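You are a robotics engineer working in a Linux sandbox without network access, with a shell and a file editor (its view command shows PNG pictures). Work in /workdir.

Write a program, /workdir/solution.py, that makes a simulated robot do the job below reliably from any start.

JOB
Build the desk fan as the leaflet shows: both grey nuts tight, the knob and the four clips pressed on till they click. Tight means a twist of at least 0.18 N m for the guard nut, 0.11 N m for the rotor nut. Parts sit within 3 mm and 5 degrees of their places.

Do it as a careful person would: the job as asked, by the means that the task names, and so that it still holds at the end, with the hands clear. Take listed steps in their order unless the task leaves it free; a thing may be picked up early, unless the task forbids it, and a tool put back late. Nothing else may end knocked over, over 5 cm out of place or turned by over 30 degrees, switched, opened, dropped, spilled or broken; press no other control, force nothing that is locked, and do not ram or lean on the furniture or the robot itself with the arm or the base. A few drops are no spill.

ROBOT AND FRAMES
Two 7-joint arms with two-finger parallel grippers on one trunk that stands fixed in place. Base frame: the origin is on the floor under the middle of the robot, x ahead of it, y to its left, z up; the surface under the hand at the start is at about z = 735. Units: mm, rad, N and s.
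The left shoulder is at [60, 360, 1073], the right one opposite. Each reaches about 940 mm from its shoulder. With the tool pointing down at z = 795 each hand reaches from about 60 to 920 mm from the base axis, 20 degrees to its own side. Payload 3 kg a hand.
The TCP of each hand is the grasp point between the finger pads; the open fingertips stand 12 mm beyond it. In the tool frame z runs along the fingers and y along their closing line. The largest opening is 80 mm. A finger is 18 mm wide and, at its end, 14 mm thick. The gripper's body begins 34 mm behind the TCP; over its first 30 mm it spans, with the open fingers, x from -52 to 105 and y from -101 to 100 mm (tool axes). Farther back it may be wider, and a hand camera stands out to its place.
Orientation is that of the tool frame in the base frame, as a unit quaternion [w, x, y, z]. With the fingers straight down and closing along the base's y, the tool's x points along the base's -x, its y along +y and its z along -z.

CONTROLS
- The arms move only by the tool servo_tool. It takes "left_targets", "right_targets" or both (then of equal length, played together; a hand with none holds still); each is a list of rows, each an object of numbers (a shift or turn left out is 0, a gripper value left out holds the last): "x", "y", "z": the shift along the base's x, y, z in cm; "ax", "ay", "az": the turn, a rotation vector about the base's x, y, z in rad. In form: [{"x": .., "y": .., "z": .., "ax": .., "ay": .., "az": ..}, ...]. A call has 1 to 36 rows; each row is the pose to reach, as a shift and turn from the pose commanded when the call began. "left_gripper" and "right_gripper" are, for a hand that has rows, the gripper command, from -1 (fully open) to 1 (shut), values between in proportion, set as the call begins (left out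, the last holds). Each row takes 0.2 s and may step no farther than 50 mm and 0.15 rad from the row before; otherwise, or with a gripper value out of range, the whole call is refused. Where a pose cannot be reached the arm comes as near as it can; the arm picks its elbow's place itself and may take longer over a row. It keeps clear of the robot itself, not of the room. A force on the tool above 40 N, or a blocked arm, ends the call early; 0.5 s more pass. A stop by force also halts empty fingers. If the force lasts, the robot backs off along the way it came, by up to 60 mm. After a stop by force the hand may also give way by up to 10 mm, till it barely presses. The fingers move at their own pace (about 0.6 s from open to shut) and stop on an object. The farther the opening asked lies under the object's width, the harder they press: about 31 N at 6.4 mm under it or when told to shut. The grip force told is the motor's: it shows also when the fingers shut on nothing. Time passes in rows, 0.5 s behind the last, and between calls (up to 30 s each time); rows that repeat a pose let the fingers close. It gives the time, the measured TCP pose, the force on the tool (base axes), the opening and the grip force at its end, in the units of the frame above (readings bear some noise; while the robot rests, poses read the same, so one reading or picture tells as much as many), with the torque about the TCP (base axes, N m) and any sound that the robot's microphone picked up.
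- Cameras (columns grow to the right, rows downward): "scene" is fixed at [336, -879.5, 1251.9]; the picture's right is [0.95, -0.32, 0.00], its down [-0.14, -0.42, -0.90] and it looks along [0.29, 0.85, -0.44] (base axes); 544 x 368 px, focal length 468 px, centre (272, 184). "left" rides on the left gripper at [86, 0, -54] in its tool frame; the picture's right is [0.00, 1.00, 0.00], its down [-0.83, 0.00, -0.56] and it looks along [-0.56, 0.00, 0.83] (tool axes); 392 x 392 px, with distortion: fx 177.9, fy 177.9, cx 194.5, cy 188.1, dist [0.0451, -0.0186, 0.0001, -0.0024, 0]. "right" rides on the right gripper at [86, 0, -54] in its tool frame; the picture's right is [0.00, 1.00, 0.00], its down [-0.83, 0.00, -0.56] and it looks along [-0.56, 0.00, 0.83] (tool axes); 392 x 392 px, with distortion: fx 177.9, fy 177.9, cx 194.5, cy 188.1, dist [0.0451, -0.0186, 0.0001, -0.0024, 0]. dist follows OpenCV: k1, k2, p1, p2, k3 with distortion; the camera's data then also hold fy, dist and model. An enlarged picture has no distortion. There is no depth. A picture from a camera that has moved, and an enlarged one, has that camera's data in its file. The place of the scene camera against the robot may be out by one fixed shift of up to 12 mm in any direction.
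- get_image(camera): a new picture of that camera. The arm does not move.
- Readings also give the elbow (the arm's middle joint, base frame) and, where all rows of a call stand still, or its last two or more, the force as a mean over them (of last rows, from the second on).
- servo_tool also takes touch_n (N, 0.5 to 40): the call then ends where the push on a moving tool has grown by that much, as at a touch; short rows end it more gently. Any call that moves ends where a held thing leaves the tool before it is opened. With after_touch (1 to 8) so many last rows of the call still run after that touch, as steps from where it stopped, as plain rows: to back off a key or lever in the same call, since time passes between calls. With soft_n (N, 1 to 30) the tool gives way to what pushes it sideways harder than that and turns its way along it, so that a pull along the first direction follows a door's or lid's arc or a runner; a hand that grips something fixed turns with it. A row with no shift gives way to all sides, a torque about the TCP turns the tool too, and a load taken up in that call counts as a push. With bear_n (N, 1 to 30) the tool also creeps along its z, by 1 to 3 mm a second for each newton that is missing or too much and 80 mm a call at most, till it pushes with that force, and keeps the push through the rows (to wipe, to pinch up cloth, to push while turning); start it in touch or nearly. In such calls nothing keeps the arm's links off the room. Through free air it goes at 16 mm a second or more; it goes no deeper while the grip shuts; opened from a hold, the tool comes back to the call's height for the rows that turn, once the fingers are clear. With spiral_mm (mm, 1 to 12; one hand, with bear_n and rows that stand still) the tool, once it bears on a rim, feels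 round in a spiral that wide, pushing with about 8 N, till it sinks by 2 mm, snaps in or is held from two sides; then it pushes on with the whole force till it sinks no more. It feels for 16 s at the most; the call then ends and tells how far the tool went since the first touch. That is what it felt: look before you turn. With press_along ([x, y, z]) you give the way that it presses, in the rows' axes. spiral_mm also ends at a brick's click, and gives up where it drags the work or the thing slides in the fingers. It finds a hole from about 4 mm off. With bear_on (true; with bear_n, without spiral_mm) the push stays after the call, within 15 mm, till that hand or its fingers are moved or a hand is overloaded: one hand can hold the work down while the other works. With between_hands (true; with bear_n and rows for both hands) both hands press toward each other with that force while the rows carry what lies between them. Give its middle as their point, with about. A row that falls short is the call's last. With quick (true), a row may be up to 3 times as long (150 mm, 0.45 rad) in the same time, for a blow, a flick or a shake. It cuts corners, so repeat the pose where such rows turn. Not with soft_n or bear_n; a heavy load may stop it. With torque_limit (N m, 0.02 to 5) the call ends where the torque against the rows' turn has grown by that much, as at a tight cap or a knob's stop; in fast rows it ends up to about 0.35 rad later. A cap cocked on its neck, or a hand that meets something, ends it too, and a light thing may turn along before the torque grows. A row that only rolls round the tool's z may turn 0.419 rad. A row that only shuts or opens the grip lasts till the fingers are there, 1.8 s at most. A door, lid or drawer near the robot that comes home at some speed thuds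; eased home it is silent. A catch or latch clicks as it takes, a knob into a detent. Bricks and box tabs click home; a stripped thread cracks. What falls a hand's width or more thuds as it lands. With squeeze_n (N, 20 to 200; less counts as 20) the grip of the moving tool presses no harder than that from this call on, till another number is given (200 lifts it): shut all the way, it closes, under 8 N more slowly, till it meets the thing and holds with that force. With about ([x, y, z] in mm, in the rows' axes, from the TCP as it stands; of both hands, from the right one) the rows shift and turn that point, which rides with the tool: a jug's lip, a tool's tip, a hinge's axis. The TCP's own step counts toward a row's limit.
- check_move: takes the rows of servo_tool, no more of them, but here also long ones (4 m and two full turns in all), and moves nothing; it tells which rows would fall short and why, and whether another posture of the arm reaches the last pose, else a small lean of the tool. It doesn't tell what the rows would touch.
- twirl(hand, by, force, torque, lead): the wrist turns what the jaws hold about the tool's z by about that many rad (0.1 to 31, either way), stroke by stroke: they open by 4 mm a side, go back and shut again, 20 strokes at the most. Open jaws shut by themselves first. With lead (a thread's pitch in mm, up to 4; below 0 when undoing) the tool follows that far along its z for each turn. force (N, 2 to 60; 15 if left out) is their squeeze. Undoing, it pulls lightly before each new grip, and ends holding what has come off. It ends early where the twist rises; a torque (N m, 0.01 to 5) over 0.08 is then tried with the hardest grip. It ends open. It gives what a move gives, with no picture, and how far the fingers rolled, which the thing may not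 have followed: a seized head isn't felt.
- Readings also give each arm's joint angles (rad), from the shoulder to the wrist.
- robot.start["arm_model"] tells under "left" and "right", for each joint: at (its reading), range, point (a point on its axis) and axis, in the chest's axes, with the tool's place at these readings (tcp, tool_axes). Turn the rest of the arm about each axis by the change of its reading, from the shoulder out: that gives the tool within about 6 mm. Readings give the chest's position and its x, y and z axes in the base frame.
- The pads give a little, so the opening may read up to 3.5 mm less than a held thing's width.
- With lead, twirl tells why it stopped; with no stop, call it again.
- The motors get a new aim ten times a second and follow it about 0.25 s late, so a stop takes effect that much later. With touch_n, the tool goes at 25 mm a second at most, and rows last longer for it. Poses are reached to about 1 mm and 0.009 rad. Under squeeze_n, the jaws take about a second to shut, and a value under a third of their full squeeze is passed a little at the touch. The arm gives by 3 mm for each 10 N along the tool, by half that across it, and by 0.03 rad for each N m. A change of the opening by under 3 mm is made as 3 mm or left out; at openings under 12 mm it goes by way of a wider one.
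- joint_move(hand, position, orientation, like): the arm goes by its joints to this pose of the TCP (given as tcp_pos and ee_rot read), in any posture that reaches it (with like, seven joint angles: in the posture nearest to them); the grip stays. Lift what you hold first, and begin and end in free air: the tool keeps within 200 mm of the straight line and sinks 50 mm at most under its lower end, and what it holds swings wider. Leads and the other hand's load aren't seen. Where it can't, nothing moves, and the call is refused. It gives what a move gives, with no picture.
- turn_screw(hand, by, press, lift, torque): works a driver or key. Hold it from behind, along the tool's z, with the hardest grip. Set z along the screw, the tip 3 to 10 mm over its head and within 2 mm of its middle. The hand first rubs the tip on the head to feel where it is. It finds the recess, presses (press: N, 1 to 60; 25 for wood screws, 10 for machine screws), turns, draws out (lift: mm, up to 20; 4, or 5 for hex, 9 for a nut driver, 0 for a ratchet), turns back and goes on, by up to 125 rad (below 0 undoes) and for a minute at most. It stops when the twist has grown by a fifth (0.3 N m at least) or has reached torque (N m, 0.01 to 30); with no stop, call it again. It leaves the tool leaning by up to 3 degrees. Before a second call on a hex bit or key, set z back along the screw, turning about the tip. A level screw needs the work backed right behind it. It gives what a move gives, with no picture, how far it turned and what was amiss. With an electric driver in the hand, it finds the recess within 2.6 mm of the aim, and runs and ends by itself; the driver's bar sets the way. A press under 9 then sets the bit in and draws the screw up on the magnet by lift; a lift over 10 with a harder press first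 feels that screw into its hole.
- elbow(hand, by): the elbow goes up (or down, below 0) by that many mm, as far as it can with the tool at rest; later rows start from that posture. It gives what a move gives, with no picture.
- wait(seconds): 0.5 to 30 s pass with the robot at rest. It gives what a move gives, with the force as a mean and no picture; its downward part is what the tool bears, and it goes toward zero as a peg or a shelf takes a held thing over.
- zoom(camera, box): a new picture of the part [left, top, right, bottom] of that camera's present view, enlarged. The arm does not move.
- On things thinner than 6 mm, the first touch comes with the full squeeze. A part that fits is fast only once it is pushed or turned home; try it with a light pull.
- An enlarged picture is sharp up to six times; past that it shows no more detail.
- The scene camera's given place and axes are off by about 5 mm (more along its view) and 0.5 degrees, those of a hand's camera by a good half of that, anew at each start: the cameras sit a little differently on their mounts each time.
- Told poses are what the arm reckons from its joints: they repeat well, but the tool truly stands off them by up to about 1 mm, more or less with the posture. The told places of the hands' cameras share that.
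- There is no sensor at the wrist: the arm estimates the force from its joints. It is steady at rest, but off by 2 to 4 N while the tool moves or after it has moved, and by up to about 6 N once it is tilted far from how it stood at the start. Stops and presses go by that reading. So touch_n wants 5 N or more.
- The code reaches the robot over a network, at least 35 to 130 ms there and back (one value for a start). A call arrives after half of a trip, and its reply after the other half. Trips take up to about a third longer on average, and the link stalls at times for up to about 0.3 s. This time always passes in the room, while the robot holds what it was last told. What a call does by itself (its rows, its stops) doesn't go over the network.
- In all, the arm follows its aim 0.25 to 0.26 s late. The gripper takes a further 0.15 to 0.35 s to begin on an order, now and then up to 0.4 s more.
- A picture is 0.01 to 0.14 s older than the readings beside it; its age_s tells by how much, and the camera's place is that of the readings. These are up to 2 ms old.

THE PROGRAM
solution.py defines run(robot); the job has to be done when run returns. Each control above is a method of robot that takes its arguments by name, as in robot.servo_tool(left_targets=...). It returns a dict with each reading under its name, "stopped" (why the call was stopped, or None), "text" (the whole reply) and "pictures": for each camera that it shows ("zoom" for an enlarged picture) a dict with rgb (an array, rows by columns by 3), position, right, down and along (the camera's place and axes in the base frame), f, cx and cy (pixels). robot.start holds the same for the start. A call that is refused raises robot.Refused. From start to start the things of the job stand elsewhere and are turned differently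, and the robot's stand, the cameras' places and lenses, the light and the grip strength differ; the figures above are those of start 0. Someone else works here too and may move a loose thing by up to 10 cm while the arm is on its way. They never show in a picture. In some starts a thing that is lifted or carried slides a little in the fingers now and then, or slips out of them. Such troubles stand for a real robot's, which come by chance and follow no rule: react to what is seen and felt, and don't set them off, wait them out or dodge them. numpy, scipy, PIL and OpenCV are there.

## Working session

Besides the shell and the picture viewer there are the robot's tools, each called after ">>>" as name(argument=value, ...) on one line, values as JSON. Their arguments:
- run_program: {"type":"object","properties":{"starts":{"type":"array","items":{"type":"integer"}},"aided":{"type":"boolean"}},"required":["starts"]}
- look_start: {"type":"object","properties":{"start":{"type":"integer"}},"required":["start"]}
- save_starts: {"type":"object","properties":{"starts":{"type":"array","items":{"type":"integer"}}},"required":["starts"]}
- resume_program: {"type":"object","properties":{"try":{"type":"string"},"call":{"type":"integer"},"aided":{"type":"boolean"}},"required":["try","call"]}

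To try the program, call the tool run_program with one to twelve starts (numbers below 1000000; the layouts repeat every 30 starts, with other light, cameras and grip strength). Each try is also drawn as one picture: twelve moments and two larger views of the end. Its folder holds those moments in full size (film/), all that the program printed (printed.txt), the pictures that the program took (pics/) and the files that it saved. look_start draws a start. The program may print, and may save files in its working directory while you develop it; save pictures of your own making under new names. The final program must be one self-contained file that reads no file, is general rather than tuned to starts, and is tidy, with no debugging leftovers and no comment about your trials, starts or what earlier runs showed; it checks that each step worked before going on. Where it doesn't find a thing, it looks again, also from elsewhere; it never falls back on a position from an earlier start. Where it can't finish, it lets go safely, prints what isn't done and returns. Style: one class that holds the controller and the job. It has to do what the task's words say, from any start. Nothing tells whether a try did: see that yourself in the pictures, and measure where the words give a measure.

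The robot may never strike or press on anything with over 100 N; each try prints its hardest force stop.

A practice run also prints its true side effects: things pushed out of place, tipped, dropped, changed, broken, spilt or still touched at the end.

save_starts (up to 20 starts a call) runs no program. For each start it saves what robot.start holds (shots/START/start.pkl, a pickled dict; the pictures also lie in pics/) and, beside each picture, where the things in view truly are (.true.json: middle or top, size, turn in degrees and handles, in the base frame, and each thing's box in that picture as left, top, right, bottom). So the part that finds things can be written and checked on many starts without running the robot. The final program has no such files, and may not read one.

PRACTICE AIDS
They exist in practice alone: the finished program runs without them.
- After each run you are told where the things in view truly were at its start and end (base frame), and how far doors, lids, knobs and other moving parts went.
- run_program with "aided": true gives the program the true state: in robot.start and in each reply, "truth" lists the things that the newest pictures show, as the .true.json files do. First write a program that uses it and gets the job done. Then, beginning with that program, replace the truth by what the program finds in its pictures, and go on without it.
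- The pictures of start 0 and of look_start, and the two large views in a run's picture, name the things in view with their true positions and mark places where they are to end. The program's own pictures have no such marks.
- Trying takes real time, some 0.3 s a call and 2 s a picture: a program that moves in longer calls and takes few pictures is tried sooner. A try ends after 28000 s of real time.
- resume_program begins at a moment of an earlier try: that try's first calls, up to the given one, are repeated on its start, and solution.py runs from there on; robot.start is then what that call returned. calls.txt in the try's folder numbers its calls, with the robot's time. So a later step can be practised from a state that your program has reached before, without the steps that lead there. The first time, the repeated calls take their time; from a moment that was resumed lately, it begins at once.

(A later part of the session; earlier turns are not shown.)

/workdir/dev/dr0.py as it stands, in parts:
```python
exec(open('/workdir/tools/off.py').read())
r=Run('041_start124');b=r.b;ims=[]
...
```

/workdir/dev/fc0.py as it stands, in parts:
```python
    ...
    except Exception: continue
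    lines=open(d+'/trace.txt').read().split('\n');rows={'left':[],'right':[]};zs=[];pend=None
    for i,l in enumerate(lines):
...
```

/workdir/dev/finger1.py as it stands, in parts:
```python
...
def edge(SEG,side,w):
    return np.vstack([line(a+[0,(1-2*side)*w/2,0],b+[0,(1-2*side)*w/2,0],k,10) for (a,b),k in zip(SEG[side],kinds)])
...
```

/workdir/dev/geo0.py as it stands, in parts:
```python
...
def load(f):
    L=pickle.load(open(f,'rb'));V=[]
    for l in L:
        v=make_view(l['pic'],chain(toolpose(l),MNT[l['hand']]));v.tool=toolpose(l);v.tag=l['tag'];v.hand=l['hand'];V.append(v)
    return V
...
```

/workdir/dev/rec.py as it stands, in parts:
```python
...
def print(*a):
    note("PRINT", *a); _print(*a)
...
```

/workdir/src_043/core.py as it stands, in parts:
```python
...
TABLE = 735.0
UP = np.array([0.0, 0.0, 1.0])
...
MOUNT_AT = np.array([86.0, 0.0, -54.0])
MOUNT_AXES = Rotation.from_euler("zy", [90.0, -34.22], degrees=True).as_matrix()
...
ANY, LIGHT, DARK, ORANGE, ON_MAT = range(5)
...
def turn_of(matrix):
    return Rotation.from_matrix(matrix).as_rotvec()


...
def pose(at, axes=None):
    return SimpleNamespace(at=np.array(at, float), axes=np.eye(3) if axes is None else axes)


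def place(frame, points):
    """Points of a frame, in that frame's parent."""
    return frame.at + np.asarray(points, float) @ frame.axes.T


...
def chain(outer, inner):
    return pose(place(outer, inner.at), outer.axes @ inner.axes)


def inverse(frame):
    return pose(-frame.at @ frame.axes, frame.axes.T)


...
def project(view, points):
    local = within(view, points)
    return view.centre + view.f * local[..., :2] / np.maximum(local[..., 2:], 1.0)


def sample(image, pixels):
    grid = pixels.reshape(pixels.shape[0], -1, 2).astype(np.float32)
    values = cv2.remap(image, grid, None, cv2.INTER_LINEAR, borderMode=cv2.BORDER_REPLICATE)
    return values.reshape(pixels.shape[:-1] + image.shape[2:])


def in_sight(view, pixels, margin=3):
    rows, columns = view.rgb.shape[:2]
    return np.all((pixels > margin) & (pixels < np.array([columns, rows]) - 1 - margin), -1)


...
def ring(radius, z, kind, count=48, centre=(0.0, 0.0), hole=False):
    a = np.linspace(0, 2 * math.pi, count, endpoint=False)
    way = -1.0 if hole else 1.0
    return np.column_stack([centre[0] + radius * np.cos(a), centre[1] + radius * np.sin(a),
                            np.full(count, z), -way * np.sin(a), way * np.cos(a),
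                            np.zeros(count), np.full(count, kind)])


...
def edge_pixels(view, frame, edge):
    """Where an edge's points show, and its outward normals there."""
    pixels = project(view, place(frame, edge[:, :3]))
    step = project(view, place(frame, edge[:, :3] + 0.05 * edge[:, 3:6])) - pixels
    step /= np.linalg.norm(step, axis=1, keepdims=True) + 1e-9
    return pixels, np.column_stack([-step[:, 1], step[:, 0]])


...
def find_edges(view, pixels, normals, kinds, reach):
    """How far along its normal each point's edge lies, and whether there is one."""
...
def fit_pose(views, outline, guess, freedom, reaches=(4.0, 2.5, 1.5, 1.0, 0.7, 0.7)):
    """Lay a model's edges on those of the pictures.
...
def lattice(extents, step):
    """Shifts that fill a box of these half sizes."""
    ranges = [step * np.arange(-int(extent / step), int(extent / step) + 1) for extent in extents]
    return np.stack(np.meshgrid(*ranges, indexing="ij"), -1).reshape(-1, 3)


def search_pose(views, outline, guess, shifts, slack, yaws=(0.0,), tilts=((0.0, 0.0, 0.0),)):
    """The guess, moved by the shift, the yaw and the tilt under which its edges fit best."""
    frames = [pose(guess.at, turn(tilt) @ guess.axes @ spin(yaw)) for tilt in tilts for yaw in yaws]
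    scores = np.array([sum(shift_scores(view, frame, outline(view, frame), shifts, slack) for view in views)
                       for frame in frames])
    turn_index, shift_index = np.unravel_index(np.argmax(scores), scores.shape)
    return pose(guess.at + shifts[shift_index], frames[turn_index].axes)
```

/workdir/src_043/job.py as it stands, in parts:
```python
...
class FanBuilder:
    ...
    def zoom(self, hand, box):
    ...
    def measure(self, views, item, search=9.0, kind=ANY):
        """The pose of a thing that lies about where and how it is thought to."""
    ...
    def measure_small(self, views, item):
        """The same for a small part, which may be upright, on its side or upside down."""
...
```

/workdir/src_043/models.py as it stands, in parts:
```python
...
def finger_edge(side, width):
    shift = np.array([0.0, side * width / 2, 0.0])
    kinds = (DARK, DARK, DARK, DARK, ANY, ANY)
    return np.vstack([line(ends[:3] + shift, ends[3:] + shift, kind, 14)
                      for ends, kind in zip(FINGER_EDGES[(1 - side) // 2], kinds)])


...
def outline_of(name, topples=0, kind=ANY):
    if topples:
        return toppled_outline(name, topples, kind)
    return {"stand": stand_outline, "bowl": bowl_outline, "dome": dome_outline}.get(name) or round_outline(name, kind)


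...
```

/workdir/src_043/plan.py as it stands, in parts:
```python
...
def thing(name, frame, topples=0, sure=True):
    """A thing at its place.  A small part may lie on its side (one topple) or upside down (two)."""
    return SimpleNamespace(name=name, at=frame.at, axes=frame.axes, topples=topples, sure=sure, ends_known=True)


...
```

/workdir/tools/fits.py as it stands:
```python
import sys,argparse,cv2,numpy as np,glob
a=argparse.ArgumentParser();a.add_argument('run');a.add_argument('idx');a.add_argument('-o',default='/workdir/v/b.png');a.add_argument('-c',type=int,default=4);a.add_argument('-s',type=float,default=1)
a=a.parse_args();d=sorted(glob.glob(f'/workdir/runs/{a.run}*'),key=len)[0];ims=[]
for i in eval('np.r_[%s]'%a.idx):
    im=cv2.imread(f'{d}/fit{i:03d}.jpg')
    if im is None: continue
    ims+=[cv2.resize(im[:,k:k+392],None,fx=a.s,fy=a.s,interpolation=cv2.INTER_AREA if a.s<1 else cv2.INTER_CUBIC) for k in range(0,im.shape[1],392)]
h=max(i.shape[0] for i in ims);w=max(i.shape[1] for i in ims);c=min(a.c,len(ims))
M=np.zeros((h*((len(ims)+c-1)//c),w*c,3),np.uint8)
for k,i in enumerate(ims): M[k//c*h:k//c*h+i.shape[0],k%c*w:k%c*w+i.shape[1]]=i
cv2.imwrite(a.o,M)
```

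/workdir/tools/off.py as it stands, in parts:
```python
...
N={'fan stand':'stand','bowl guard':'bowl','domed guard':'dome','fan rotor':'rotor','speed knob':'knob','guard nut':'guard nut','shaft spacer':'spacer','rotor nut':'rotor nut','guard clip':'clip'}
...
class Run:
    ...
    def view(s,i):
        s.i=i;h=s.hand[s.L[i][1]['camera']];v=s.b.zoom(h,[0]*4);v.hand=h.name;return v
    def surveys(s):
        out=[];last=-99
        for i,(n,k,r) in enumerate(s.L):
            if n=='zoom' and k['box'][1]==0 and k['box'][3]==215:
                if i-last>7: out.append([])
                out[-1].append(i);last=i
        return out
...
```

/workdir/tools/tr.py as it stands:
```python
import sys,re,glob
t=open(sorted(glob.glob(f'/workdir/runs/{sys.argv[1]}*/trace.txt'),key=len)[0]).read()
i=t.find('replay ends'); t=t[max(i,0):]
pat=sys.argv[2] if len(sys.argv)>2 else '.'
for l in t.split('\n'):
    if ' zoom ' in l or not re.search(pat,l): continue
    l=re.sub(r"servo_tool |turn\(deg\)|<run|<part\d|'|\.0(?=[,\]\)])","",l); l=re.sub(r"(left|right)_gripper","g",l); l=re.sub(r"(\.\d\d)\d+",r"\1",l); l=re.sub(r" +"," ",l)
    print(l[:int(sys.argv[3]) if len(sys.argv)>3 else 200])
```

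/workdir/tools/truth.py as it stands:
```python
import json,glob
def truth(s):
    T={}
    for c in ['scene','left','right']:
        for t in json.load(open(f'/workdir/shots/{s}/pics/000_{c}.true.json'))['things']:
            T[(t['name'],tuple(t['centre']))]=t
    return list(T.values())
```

```bash
cd /workdir && python tools/fits.py 044_start1031 0,1 -c 4 -s 1; python tools/tr.py 044_start1031 "calib|finger" 220 | head; for s in 100 108 124 125 127 131 132 133 134 135 136 137; do python tools/tr.py 042_start$s "fit00[01] " 120; done
```

```text
c1 t=2.0 l n=5 {g: 0.0} finger_views<calibrate<prepare | [437.8, 356.7, 1096.1] F [0, 0, 0] M [0.02, 0, -0.01] w 40.0 0.0 | 
c4 t=4.4 l n=5 {g: -1.0} finger_views<calibrate<prepare | [437.8, 356.7, 1096.1] F [0, 0, 0] M [0, 0, 0.01] w 80.0 0.1 | 
 fit000 calibrate<prepare at [-2.68 -0.83 -2.05] moved [-0.76 0.17 0.47] [ 0.12 -0.02 -0.08] support 1.00
c8 t=9.1 r n=5 {g: 0.0} finger_views<calibrate<prepare | [406.8, -60.9, 1103.7] F [0.8, -0.4, -1.7] M [0.28, -0.04, -0.03] w 40.0 0.0 | 
c11 t=11.2 r n=5 {g: -1.0} finger_views<calibrate<prepare | [406.8, -60.9, 1103.6] F [0.9, -0.5, -1.7] M [0.28, -0.02, -0.02] w 80.0 0.1 | 
 fit001 calibrate<prepare at [-2.41 0.26 0. ] moved [-0.2 0.26 0.3 ] [-0.1 0.03 -0.14] support 0.98
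c189 t=340.5 twirl r n=0 {by: 12, force: 20, torque: 0.08, lead: 0.2} run_down<tighten<fit | [397.5, 50.2, 883.9] F [-1.7, -1, 1] M [0.21, -0.24, -0.02] w 71.7 0.0 | STOP the twist at the wrist rose to the torque asked f
c314 t=585.9 twirl r n=0 {by: 12, force: 20, torque: 0.08, lead: 0.2} run_down<tighten<fit | [393.5, 50.8, 920.9] F [-0.3, 1.7, -0.1] M [-0.18, -0.06, 0.12] w 42.4 0.1 | STOP the twist at the wrist rose to the torque ask
 fit000 calibrate<prepare at [-3.44 1.21 -0.77] moved [-0.39 0.21 0.09] [-0.12 -0.07 -0.09] support 1.00
 fit001 calibrate<prepare at [-1.49 -2.69 1.57] moved [-0.36 0.31 -0.09] [ 0.08 0.01 -0.04] support 1.00
 fit000 calibrate<prepare at [-2. -0.14 3.35] moved [ 0.25 -0.14 0.05] [ 0.1 -0.06 0.1 ] support 0.99
 fit001 calibrate<prepare at [-1.95 3.72 3.59] moved [ 0.3 -0.28 0.28] [-0.18 0.01 -0.05] support 0.94
 fit000 calibrate<prepare at [ 2.37 1.71 -1.88] moved [-0.14 -0.29 0.04] [0.05 0.01 0.09] support 0.98
 fit001 calibrate<prepare at [ 1.55 -0.64 2.57] moved [-0.37 0.36 0.06] [-0.31 -0.02 -0.01] support 0.99
 fit000 calibrate<prepare at [-0.29 1.62 1.18] moved [ 0.27 -0.38 0.35] [ 0.11 0.02 -0.08] support 0.99
 fit001 calibrate<prepare at [ 2.08 2.16 -1.31] moved [-0.43 0.16 0.61] [ 0.02 -0.08 -0.17] support 0.99
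 fit000 calibrate<prepare at [-1.81 2.87 2.16] moved [-0.68 -0.13 0.5 ] [-0.29 0. 0.07] support 1.00
 fit001 calibrate<prepare at [-0.68 -1.5 -3.33] moved [ 0.67 -0.5 0.01] [-0.3 -0.08 0.11] support 0.98
 fit000 calibrate<prepare at [-4.46 0.59 2.56] moved [ 0.84 -0.41 0.12] [ 0.31 -0.09 -0.06] support 0.99
 fit001 calibrate<prepare at [ 4.29 -0.06 -2.6 ] moved [-0.18 -0.06 0.41] [-0.22 0.02 0.25] support 1.00
 fit000 calibrate<prepare at [ 4.89 2.43 -4.54] moved [-0.7 0.43 0.13] [ 0.11 0.01 -0.2 ] support 0.99
 fit001 calibrate<prepare at [ 3.02 -1.57 0.1 ] moved [-0.59 0.43 0.07] [ 0.08 0.08 -0.03] support 0.97
 fit000 calibrate<prepare at [-2.96 -2.13 6.35] moved [ 0.15 -0.13 -0. ] [ 0.13 -0.03 -0.03] support 0.99
 fit001 calibrate<prepare at [-0.85 -1.64 1.46] moved [ 0.28 0.36 -0.2 ] [-0.18 0.04 0.09] support 1.00
 fit000 calibrate<prepare at [ 1.4 -1.07 3.99] moved [ 0.61 -0.07 -0.18] [-0.28 0.12 0.05] support 0.99
 fit001 calibrate<prepare at [0.49 0.07 3.38] moved [-0.87 0.07 0.04] [-0.27 -0.1 0.17] support 0.99
 fit000 calibrate<prepare at [-0.6 1.68 2.13] moved [-0.3 -0.32 -0.09] [ 0. 0.06 -0.03] support 0.98
 fit001 calibrate<prepare at [-3.53 1.32 1.4 ] moved [-0.19 0.32 0.04] [-0.15 -0.03 0.13] support 1.00
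 fit000 calibrate<prepare at [-3.13 -1.16 8.18] moved [-0.29 -0.16 0.44] [ 0.01 -0.02 -0.03] support 1.00
 fit001 calibrate<prepare at [-1.77 -0.06 2.31] moved [-0.64 -0.06 0.65] [ 0.29 -0.03 -0.23] support 0.94
 fit000 calibrate<prepare at [-0.66 -0.33 -0.55] moved [0.17 0.67 0.01] [ 0.16 0.16 -0. ] support 1.00
 fit001 calibrate<prepare at [-1.44 -1.97 0.59] moved [-0.05 0.03 0.32] [ 0.01 -0.01 -0.08] support 0.96
```

View /workdir/v/b.png

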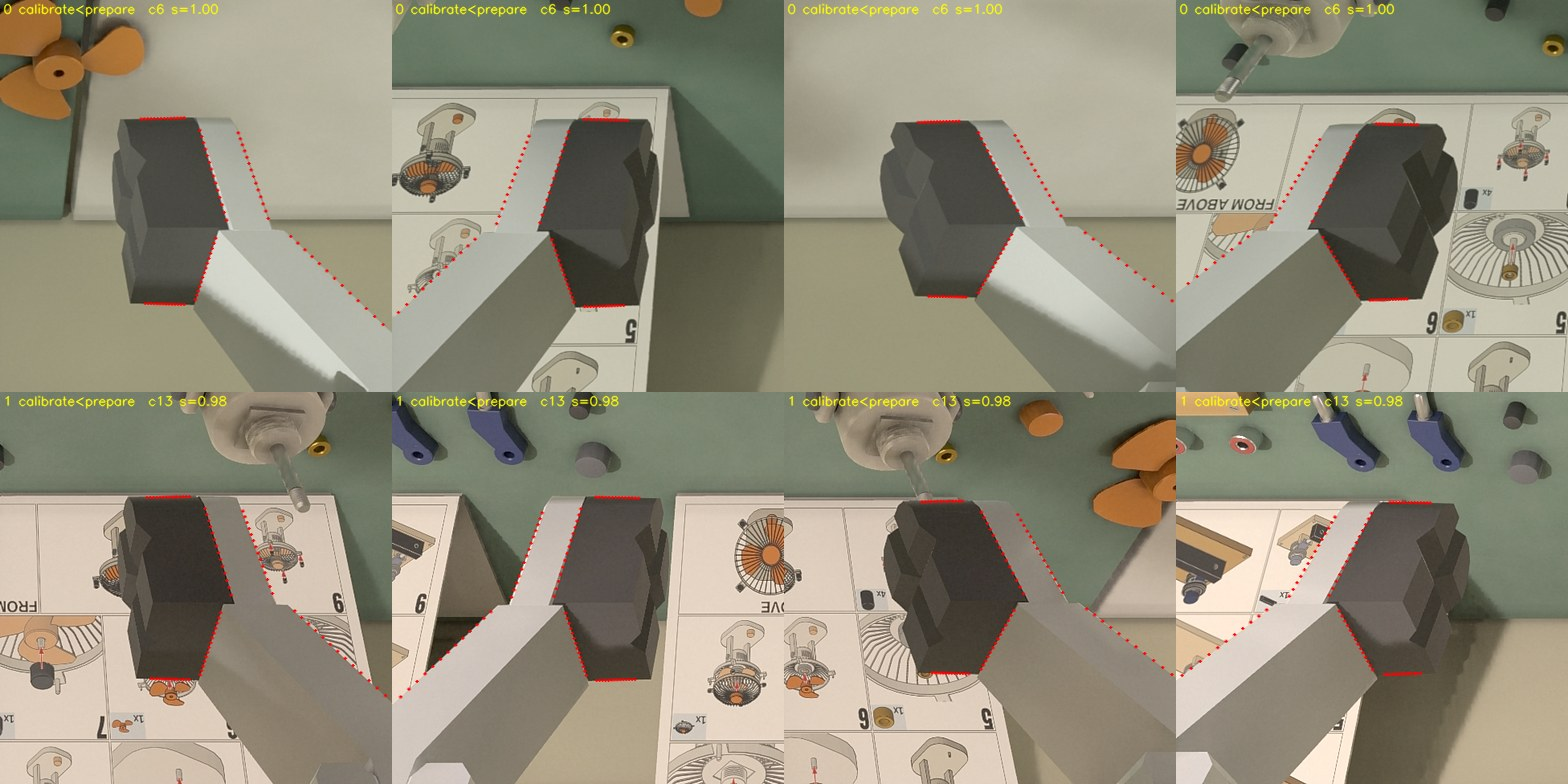

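```bash
cd /workdir && cat > dev/cal0.py <<'EOF'
__name__='x';exec(open('/workdir/tools/off.py').read())
run=sys.argv[1];r=Run(run);b=r.b
t=open(r.dir+'/trace.txt').read()
for hn in sys.argv[2:] or ('left','right'):
    h=r.hand[hn];seen0=chain(pose(MOUNT_AT,MOUNT_AXES),inverse(h.mount))
    print(hn,'calib',seen0.at,np.degrees(turn_of(seen0.axes)))
    first=[int(m) for m in re.findall(r'c(\d+) zoom %s finger_views'%hn,t)] if (re:=__import__('re')) else 0
    def fv(i,side,width):
        v=r.view(i);v.at,v.axes,v.edge=MOUNT_AT,MOUNT_AXES,finger_edge(side,width);return v
    def w(i):
        while hn+'_width' not in r.L[i][2]: i-=1
        return r.L[i][2][hn+'_width']
    V=[fv(i,s,w(i)) for i,s in zip(first,(1,-1,1,-1))]
    for v in V:
        px,n=edge_pixels(v,seen0,v.edge);m,f=find_edges(v,px,n,v.edge[:,6].astype(int),5)
        print('  res',[round(float(np.median(x)),1) for x in m.reshape(6,-1)], 'f',v.f)
    for sub in ([0,1],[2,3],[0,1,2,3]):
        for prior in (.004,.02):
            s=fit_pose([V[k] for k in sub],lambda v,_:v.edge,pose(seen0.at),[3,3,3,prior,prior,prior],(1.5,1,.7,.5,.5));print('  ',sub,prior,s.at,np.degrees(turn_of(s.axes)),round(s.support,2))
EOF
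python dev/cal0.py 044_start1031; python dev/cal0.py 042_start131
```

```text
left calib [-2.68 -0.83 -2.05] [ 0.12 -0.02 -0.08]
  res [-0.1, -0.4, 0.1, 0.0, -0.6, -0.0] f 725.4
  res [0.9, 0.0, -0.0, -0.1, -1.7, -0.3] f 729.2
  res [-0.0, -0.3, 0.1, -0.1, 0.7, 0.6] f 684.2
  res [0.5, 0.1, 0.3, 0.1, -0.4, -0.5] f 685.9
   [0, 1] 0.004 [-2.71 -0.84 -2.02] [ 0.09 -0.02 -0.03] 1.0
   [0, 1] 0.02 [-2.72 -0.83 -2.02] [ 0.13 -0.05  0.02] 1.0
   [2, 3] 0.004 [-2.66 -0.83 -2.06] [ 0.14 -0.02 -0.08] 0.99
   [2, 3] 0.02 [-2.66 -0.82 -2.06] [ 0.14 -0.08 -0.08] 0.99
   [0, 1, 2, 3] 0.004 [-2.68 -0.83 -2.05] [ 0.12 -0.02 -0.08] 1.0
   [0, 1, 2, 3] 0.02 [-2.68 -0.84 -2.05] [ 0.12 -0.03 -0.09] 1.0
right calib [-2.41  0.26  0.  ] [-0.1   0.03 -0.14]
  res [-0.3, 0.2, -0.1, 0.1, -1.0, -0.8] f 725.4
  res [0.0, 0.0, -0.1, 0.0, 0.3, 0.3] f 729.2
  res [0.3, 0.3, -0.0, -0.1, 0.3, -0.2] f 684.2
  res [-0.2, -0.1, -0.3, 0.7, 0.1, -0.0] f 685.9
   [0, 1] 0.004 [-2.45  0.24  0.01] [-0.05  0.02  0.02] 1.0
   [0, 1] 0.02 [-2.45  0.24  0.01] [-0.07  0.05 -0.  ] 1.0
   [2, 3] 0.004 [-2.42  0.35  0.01] [ 0.    0.   -0.04] 0.96
   [2, 3] 0.02 [-2.41  0.28  0.01] [-0.09  0.01 -0.19] 0.97
   [0, 1, 2, 3] 0.004 [-2.41  0.26  0.  ] [-0.1   0.03 -0.14] 0.98
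   [0, 1, 2, 3] 0.02 [-2.42  0.23  0.01] [-0.17  0.07 -0.27] 0.99
left calib [-4.46  0.59  2.56] [ 0.31 -0.09 -0.06]
  res [-0.5, -0.4, 0.0, -0.3, 1.4, 0.5] f 725.4
  res [-0.6, -0.2, -0.2, 0.3, -0.0, 0.4] f 729.2
  res [-0.3, -0.3, -0.1, -0.5, 1.0, 1.0] f 684.2
  res [0.4, 0.1, 0.1, 0.2, 0.6, -0.1] f 685.9
   [0, 1] 0.004 [-4.49  0.59  2.57] [ 0.22 -0.09 -0.13] 1.0
   [0, 1] 0.02 [-4.52  0.59  2.59] [ 0.28 -0.36 -0.16] 1.0
   [2, 3] 0.004 [-4.4   0.58  2.55] [ 0.29 -0.01 -0.11] 0.99
   [2, 3] 0.02 [-4.39  0.7   2.55] [ 0.48 -0.1   0.15] 0.99
   [0, 1, 2, 3] 0.004 [-4.46  0.59  2.56] [ 0.31 -0.09 -0.06] 0.99
   [0, 1, 2, 3] 0.02 [-4.47  0.61  2.57] [ 0.38 -0.23  0.  ] 0.99
right calib [ 4.29 -0.06 -2.6 ] [-0.22  0.02  0.25]
  res [0.0, 0.3, 0.1, 0.1, -0.3, 0.0] f 725.4
  res [0.4, -0.1, -0.2, 0.1, 0.5, -0.1] f 729.2
  res [-0.3, 0.1, -0.0, 0.0, -0.3, 0.1] f 684.2
  res [-0.0, 0.2, 0.1, -0.2, -0.1, -0.1] f 685.9
   [0, 1] 0.004 [ 4.3  -0.06 -2.6 ] [-0.23  0.01  0.2 ] 1.0
   [0, 1] 0.02 [ 4.31 -0.04 -2.6 ] [-0.11  0.05  0.47] 1.0
   [2, 3] 0.004 [ 4.28 -0.09 -2.6 ] [-0.25  0.02  0.19] 0.99
   [2, 3] 0.02 [ 4.27 -0.06 -2.6 ] [-0.22  0.11  0.27] 1.0
   [0, 1, 2, 3] 0.004 [ 4.29 -0.06 -2.6 ] [-0.22  0.02  0.25] 1.0
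   [0, 1, 2, 3] 0.02 [ 4.29 -0.05 -2.6 ] [-0.2   0.06  0.31] 1.0
```

```bash
cd /workdir && python tools/tr.py 044_start1031 "measure_fan<m|measure_fan<s|LOWERED|TRUE (guard nut|shaft|rotor nut|fan stand)|HELD (guard|rotor nut)|inspect<|HEIGHT|STEP|travel<measure_fan" 170 | sed -n 14,90p
```

```text
 fit022 measure_fan<measure_post at [396.88 49.8 735. ] moved [-0.22 -0.01 0. ] [ 0. -0. -0.08] support 0.80
 fit023 measure_fan<measure_post at [396.84 49.81 735. ] moved [-0.05 0.01 -0. ] [-0. -0. -0.] support 0.96
 LOWERED bowl True [ 0.44 0.63 124.97]
 HEIGHT bowl 0.35
==== STEP fit guard nut 0 t 188.8
 HELD guard nut [-0.03 0.08 17.7 ] model [ 0.47 0. 17.7 ] tilt 1.2
 TRUE guard nut [662 -97 766] yaw 78 tilt 0 rel [ 2.33 -0.78 12.1 ]
 HELD guard nut [-0.06 0. 17.69] model [ 0.47 0. 17.7 ] tilt 1.1
 TRUE guard nut [584 -54 923] yaw 79 tilt 0 rel [ 2.14 -0.41 11.6 ]
 HELD guard nut [-0.06 0.03 17.7 ] model [ 0.47 0. 17.7 ] tilt 1.0
c154 t=211.7 r n=10 travel<measure_fan<measure_post | [458.1, 110.3, 981.4] F [0.8, -0.5, -0.4] M [0.19, 0.14, -0.13] w 48.8 39.6 | 
 TRUE guard nut [457 109 969] yaw 79 tilt 0 rel [ 1.72 -0.18 12.4 ]
 fit042 measure_fan<measure_post at [398.07 50.8 735. ] moved [-0.37 0.2 0. ] [-0. 0. -0.] support 0.70
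 fit043 measure_fan<measure_post at [398.1 50.79 735. ] moved [ 0.03 -0.01 -0. ] [0. 0. 0.] support 0.93
 TRUE guard nut [397 49 939] yaw 78 tilt 0 rel [ 2.42 -0.53 12.1 ]
 HELD guard nut [-0.06 0.05 17.69] model [ 0.47 0. 17.7 ] tilt 1.0
 LOWERED guard nut True [ -1.29 0.33 136.4 ]
 TRUE guard nut [396 50 877] yaw 78 tilt 0
 HEIGHT guard nut 7.28
c208 t=364.4 r n=7 {g: -0.64} travel<inspect<tighten | [415.3, 135.4, 939.5] F [1, 0.6, -1.4] M [-0.04, 0.02, 0.13] w 66.5 0.1 | 
 TRUE fan stand [415 70 826] yaw 138 tilt 0
 TRUE guard nut [398 52 870] yaw 63 tilt 0
 fit046 inspect<tighten guard nut at [399.47 53.08 863.92] moved [-0.23 -0.11 -0.08] [-0. -0. 0.] support 0.90
c210 t=366.4 r n=7 travel<inspect<tighten | [399.3, 52.9, 939.2] F [-0.7, 2, 0.4] M [-0.17, -0.01, 0.01] w 66.5 0.0 | 
 HEIGHT guard nut 0.28
==== STEP fit spacer 0 t 366.4
c212 t=369.9 r n=14 travel<measure_fan<measure_pegs | [485.7, 52.8, 980.9] F [0.7, 0.8, 0.1] M [0.01, 0.02, 0.09] w 66.5 0.1 | 
 fit048 measure_fan<measure_pegs at [399.74 52.33 735. ] moved [ 0.27 0.05 -0. ] [ 0. -0. 0.] support 0.84
 fit049 measure_fan<measure_pegs at [399.7 52.3 735. ] moved [-0.04 -0.03 -0. ] [ 0. -0. 0.] support 0.98
 TRUE shaft spacer [776 215 765] yaw -179 tilt 0 rel [ 0.04 -0.84 8.9 ]
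 TRUE shaft spacer [582 131 926] yaw -179 tilt 0 rel [-0.15 -0.9 9.29]
c233 t=396.2 l n=8 travel<measure_fan<measure_post | [481.9, 24.2, 980.6] F [0.4, 0.5, -0.4] M [0.04, 0.19, 0.05] w 16.8 39.8 | 
 TRUE shaft spacer [481 24 971] yaw 151 tilt 1 rel [ 0.83 -0.47 9.6 ]
 fit064 measure_fan<measure_post at [398.36 51.85 735. ] moved [ 0.26 0.35 -0. ] [0. 0. 0.] support 0.91
 fit065 measure_fan<measure_post at [398.35 51.85 735. ] moved [-0.01 -0. -0. ] [ 0. -0. 0.] support 0.93
 TRUE shaft spacer [398 52 939] yaw 151 tilt 0 rel [ 0.67 -0.19 8.9 ]
 LOWERED spacer True [ 0.3 0.25 140.8 ]
 TRUE shaft spacer [398 52 880] yaw 150 tilt 0
 HEIGHT spacer 0.22
==== STEP fit rotor 0 t 408.4
c255 t=428.9 l n=13 travel<measure_fan<measure_post | [354.1, -21.9, 980.8] F [0.5, 0.6, -1] M [-0.21, 0.15, 0.07] w 38.5 38.3 | 
 fit074 measure_fan<measure_post at [398.47 52.18 735. ] moved [ 0.12 0.33 -0. ] [ 0. -0. 0.] support 0.93
 fit075 measure_fan<measure_post at [398.42 52.11 735. ] moved [-0.05 -0.07 0. ] [ 0. -0. -0.] support 0.93
 LOWERED rotor True [ -0.38 -0.24 150. ]
 HEIGHT rotor -0.19
==== STEP fit rotor nut 0 t 440.7
 HELD rotor nut [-1.2 0.09 14.59] model [-0.36 0. 14.6 ] tilt 0.5
 TRUE rotor nut [ 789 -239 769] yaw 113 tilt 0 rel [-1.14 0.54 5.49]
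 HELD rotor nut [-1.3 0.16 14.59] model [-0.36 0. 14.6 ] tilt 0.6
 TRUE rotor nut [561 -70 929] yaw 113 tilt 0 rel [-1.4 0.65 6.2 ]
 HELD rotor nut [-1.56 0.05 14.59] model [-0.36 0. 14.6 ] tilt 0.2
c279 t=467.4 r n=12 travel<measure_fan<measure_post | [317, 80.4, 980.8] F [1.8, 1.5, -1] M [0.02, -0.12, -0.02] w 27.0 40.2 | 
 TRUE rotor nut [316 80 975] yaw 105 tilt 0 rel [-0.83 0.72 5.8 ]
 fit084 measure_fan<measure_post at [398.92 53.23 735. ] moved [-0.3 0.31 0. ] [-0. -0. -0.] support 0.57
 fit085 measure_fan<measure_post at [399.05 53.36 735. ] moved [0.13 0.14 0. ] [-0. 0. -0.] support 0.84
 TRUE rotor nut [399 53 943] yaw 111 tilt 1 rel [-0.11 0.58 5.9 ]
 HELD rotor nut [-0.81 -0.05 14.6 ] model [-0.36 0. 14.6 ] tilt 0.1
 LOWERED rotor nut True [ -0.7 -0.76 180.1 ]
 TRUE rotor nut [398 51 923] yaw 111 tilt 0
 HEIGHT rotor nut 7.66
c333 t=609.9 r n=7 {g: -0.12} travel<inspect<tighten | [411, 138.9, 982.6] F [-0.5, -0.6, 0.7] M [0.1, -0.28, 0.19] w 44.5 0.1 | 
 TRUE fan stand [424 69 826] yaw 121 tilt 0
 TRUE shaft spacer [402 56 880] yaw 132 tilt 0
 TRUE guard nut [402 56 870] yaw 46 tilt 0
 TRUE rotor nut [402 56 916] yaw 96 tilt 0
 fit088 inspect<tighten rotor nut at [403.3 57.62 906.71] moved [ 0.25 0.25 -0.29] [ 0. -0. 0.] support 0.95
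c335 t=612.0 r n=7 travel<inspect<tighten | [402.9, 57, 979.3] F [-0.2, 2.5, -0.7] M [-0.23, 0.08, 0.04] w 44.5 0.1 | 
 HEIGHT rotor nut 0.08
==== STEP fit dome 0 t 612.0
c337 t=615.7 r n=15 travel<measure_fan<measure_pegs | [489.6, 58, 980.6] F [-0.1, -0.3, -1.3] M [0.04, 0.23, 0.11] w 44.5 0.1 | 
 fit090 measure_fan<measure_pegs at [403.04 56.99 735. ] moved [-0.26 0.17 -0. ] [-0. -0. 0.] support 0.89
c406 t=699.9 r n=19 {g: -0.67} travel<inspect<whereabouts | [423.2, 140.8, 1050.7] F [2.1, 0.1, -1] M [0.03, 0.07, -0.05] w 67.5 0.0 | 
 fit095 inspect<whereabouts dome at [404.26 57.63 892.6 ] moved [-0.38 -0.17 -1.4 ] [-0. 0. -0.29] support 0.24
c415 t=709.4 r n=8 travel<measure_fan<measure_pegs | [489.1, 57.4, 981.2] F [-1.1, 0.6, 0.1] M [-0.02, -0.24, 0.14] w 79.5 0.0 | 
 fit098 measure_fan<measure_pegs at [403.18 57.15 735. ] moved [ 0.14 0.15 -0. ] [0. 0. 0.] support 0.91
c485 t=794.6 r n=19 {g: -0.67} travel<inspect<whereabouts | [423.8, 140.1, 1050.1] F [0.7, 2, -0.5] M [-0.14, 0.01, 0.21] w 67.5 0.1 | 
 fit103 inspect<whereabouts dome at [404.25 57.31 892.87] moved [ 0.27 0.17 -1.13] [-0. -0. 0.3] support 0.24
```

```bash
cd /workdir && cat > dev/cal1.py <<'EOF'
__name__='x';exec(open('/workdir/tools/off.py').read())
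for run in sys.argv[1:]:
    r=Run(run);b=r.b;V=[r.view(i) for i in r.surveys()[0]]
    for hn in ('left','right'):
        A,B=[],[]
        for t in truth(r.layout):
            n=N.get(t['name'])
            if n not in ('knob','guard nut','rotor nut','clip','spacer','rotor'): continue
            at=np.array([*t['centre'][:2],TABLE]);P=[]
            for v in V:
                if v.hand!=hn or not in_sight(v,project(v,at[None]),30)[0]: continue
                s=search_pose([v],outline_of(n),pose(at),lattice((6,6,0),.7),1.0);s=fit_pose([v],outline_of(n),s,[2,2,0,0,0,0],(2,1.5,1,1))
                if s.support>.8: P.append((v.at[:2],s.at[:2]))
            if len(P)>1:
                c,p=map(np.array,zip(*P));A+=list(c-c.mean(0));B+=list(p-p.mean(0))
        if A:
            A,B=np.array(A),np.array(B);psi=np.sum(A[:,0]*B[:,1]-A[:,1]*B[:,0])/np.sum(A*A)
            print(run,hn,len(A),'psi %.2f deg'%math.degrees(psi),'scale %.3f'%(np.sum(A*B)/np.sum(A*A)))
EOF
python dev/cal1.py 044_start1031 044_start1021 042_start131 042_start132 042_start133 042_start135 042_start136 042_start137 042_start127
```

```text
044_start1031 left 22 psi -0.13 deg scale 0.002
044_start1031 right 23 psi -0.64 deg scale 0.002
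044_start1021 left 8 psi -0.03 deg scale -0.002
044_start1021 right 10 psi 0.12 deg scale -0.000
042_start131 left 25 psi -0.10 deg scale 0.000
042_start131 right 25 psi 0.16 deg scale 0.003
042_start132 left 6 psi -0.14 deg scale -0.003
042_start132 right 10 psi 0.01 deg scale 0.002
042_start133 left 11 psi -0.04 deg scale 0.000
042_start133 right 28 psi 0.07 deg scale -0.001
042_start135 left 6 psi -0.21 deg scale 0.004
042_start135 right 10 psi -0.12 deg scale -0.002
042_start136 left 12 psi -0.16 deg scale 0.003
042_start136 right 8 psi 0.02 deg scale 0.003
042_start137 left 12 psi -0.08 deg scale 0.003
042_start137 right 6 psi 0.11 deg scale 0.003
042_start127 left 6 psi -0.10 deg scale 0.003
042_start127 right 10 psi -0.06 deg scale 0.001
```

```bash
cd /workdir && cat > dev/in0.py <<'EOF'
__name__='x';exec(open('/workdir/tools/off.py').read())
import json
r=Run('044_start1031');b=r.b;h=r.hand['right']
def pic(n,d='043_start1031'):
    j=json.load(open(f'/workdir/runs/{d}/pics/{n}_zoom.json'));j['rgb']=cv2.imread(f'/workdir/runs/{d}/pics/{n}_zoom.png')[...,::-1].copy()
    b.call=lambda *a,**k:{'pictures':{'zoom':j}};return b.zoom(h,[0]*4)
name='guard nut';o=outline_of(name)
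for n in (317,380):
    v=pic(n)
    for z in (129,135.9):
        seat=pose([397,51,TABLE+z]);s=search_pose([v],o,seat,lattice((9,9,0),.8),.8);s=fit_pose([v],o,s,[2,2,4,0,0,0],(2,1.2,.8,.5));print(n,z,s.at,s.support)
    s=search_pose([v],o,pose([397,51,TABLE+132.5]),np.vstack([lattice((9,9,0),.8)+dz*UP for dz in (-3.5,3.5)]),.8);print(s.at);s=fit_pose([v],o,s,[2,2,4,0,0,0],(2,1.2,.8,.5));print(n,'both',s.at,s.support)
v=pic(324);it=thing(name,pose([636,-299,TABLE]));s=b.measure_small([v],it);print('wheel',s.at,s.support,s.topples)
for rad in (15,16.3,18,20,22.3): print(rad,np.median(sample(v.log,project(v,place(s,ring(rad,11,ANY)[None,:,:3]))).mean(-1)))
v2=pic(326);it.at=s.at;print(b.measure([v2],it,search=0).support,b.measure([v,v2],it,search=0).support)
EOF
python dev/in0.py; python - <<'EOF'
import cv2,numpy as np
d='/workdir/runs/043_start1021/film/'
ims=[cv2.imread(d+f) for f in ('06_304s.png','07_422s.png','08_526s.png','09_756s.png')]
cv2.imwrite('/workdir/v/b.png',np.vstack([np.hstack(ims[:2]),np.hstack(ims[2:])]))
EOF
```

```text
317 129 [397.27  50.6  865.74] 0.3671875
317 135.9 [398.16  51.92 871.16] 0.7890625
[398.6  51.8 871. ]
317 both [398.16  51.92 871.16] 0.7890625
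380 129 [397.78  49.84 865.78] 0.34375
380 135.9 [398.15  51.4  870.86] 0.7578125
[397.8  51.8 871. ]
380 both [398.15  51.4  870.86] 0.7578125
wheel [ 638.36 -298.73  735.  ] 0.6953125 0
15 4.5110416
16.3 4.5094013
18 4.48461
20 3.6085765
22.3 3.6250901
0.4140625 0.32421875
```

View /workdir/v/b.png

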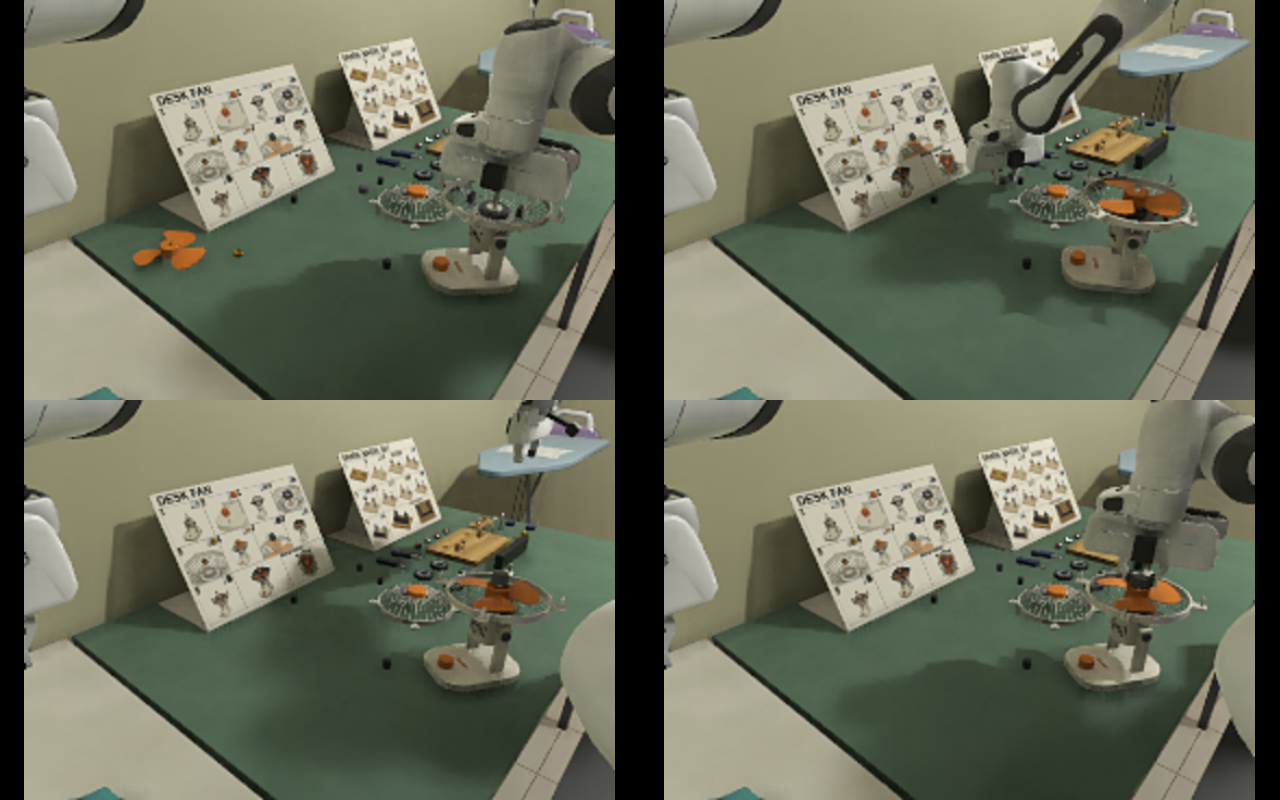

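```bash
cd /workdir && wc -l src/*.py && cat mk.sh && diff -r src src_043 && echo same; cat tools/sub.py
```

```text
  255 src/core.py
  129 src/ctl.py
  957 src/job.py
  211 src/models.py
  206 src/plan.py
  127 src/survey.py
 1885 total
#!/bin/sh
cd /workdir; python build.py src/core.py src/models.py src/survey.py src/plan.py src/job.py "$@"
same
def sub(path, old, new, count=1):
    path='/workdir/src/'+path+'.py' if '/' not in path else path
    s=open(path).read()
    assert s.count(old)>=1, (path, old)
    if count==1: assert s.count(old)==1, (path, old, s.count(old))
    open(path,'w').write(s.replace(old,new))
def between(path, start, end, new):
    path='/workdir/src/'+path+'.py' if '/' not in path else path
    s=open(path).read()
    assert s.count(start)==1,(start,s.count(start))
    i=s.index(start);j=s.index(end,i+1) if end else len(s)
    open(path,'w').write(s[:i]+new+s[j:])
```

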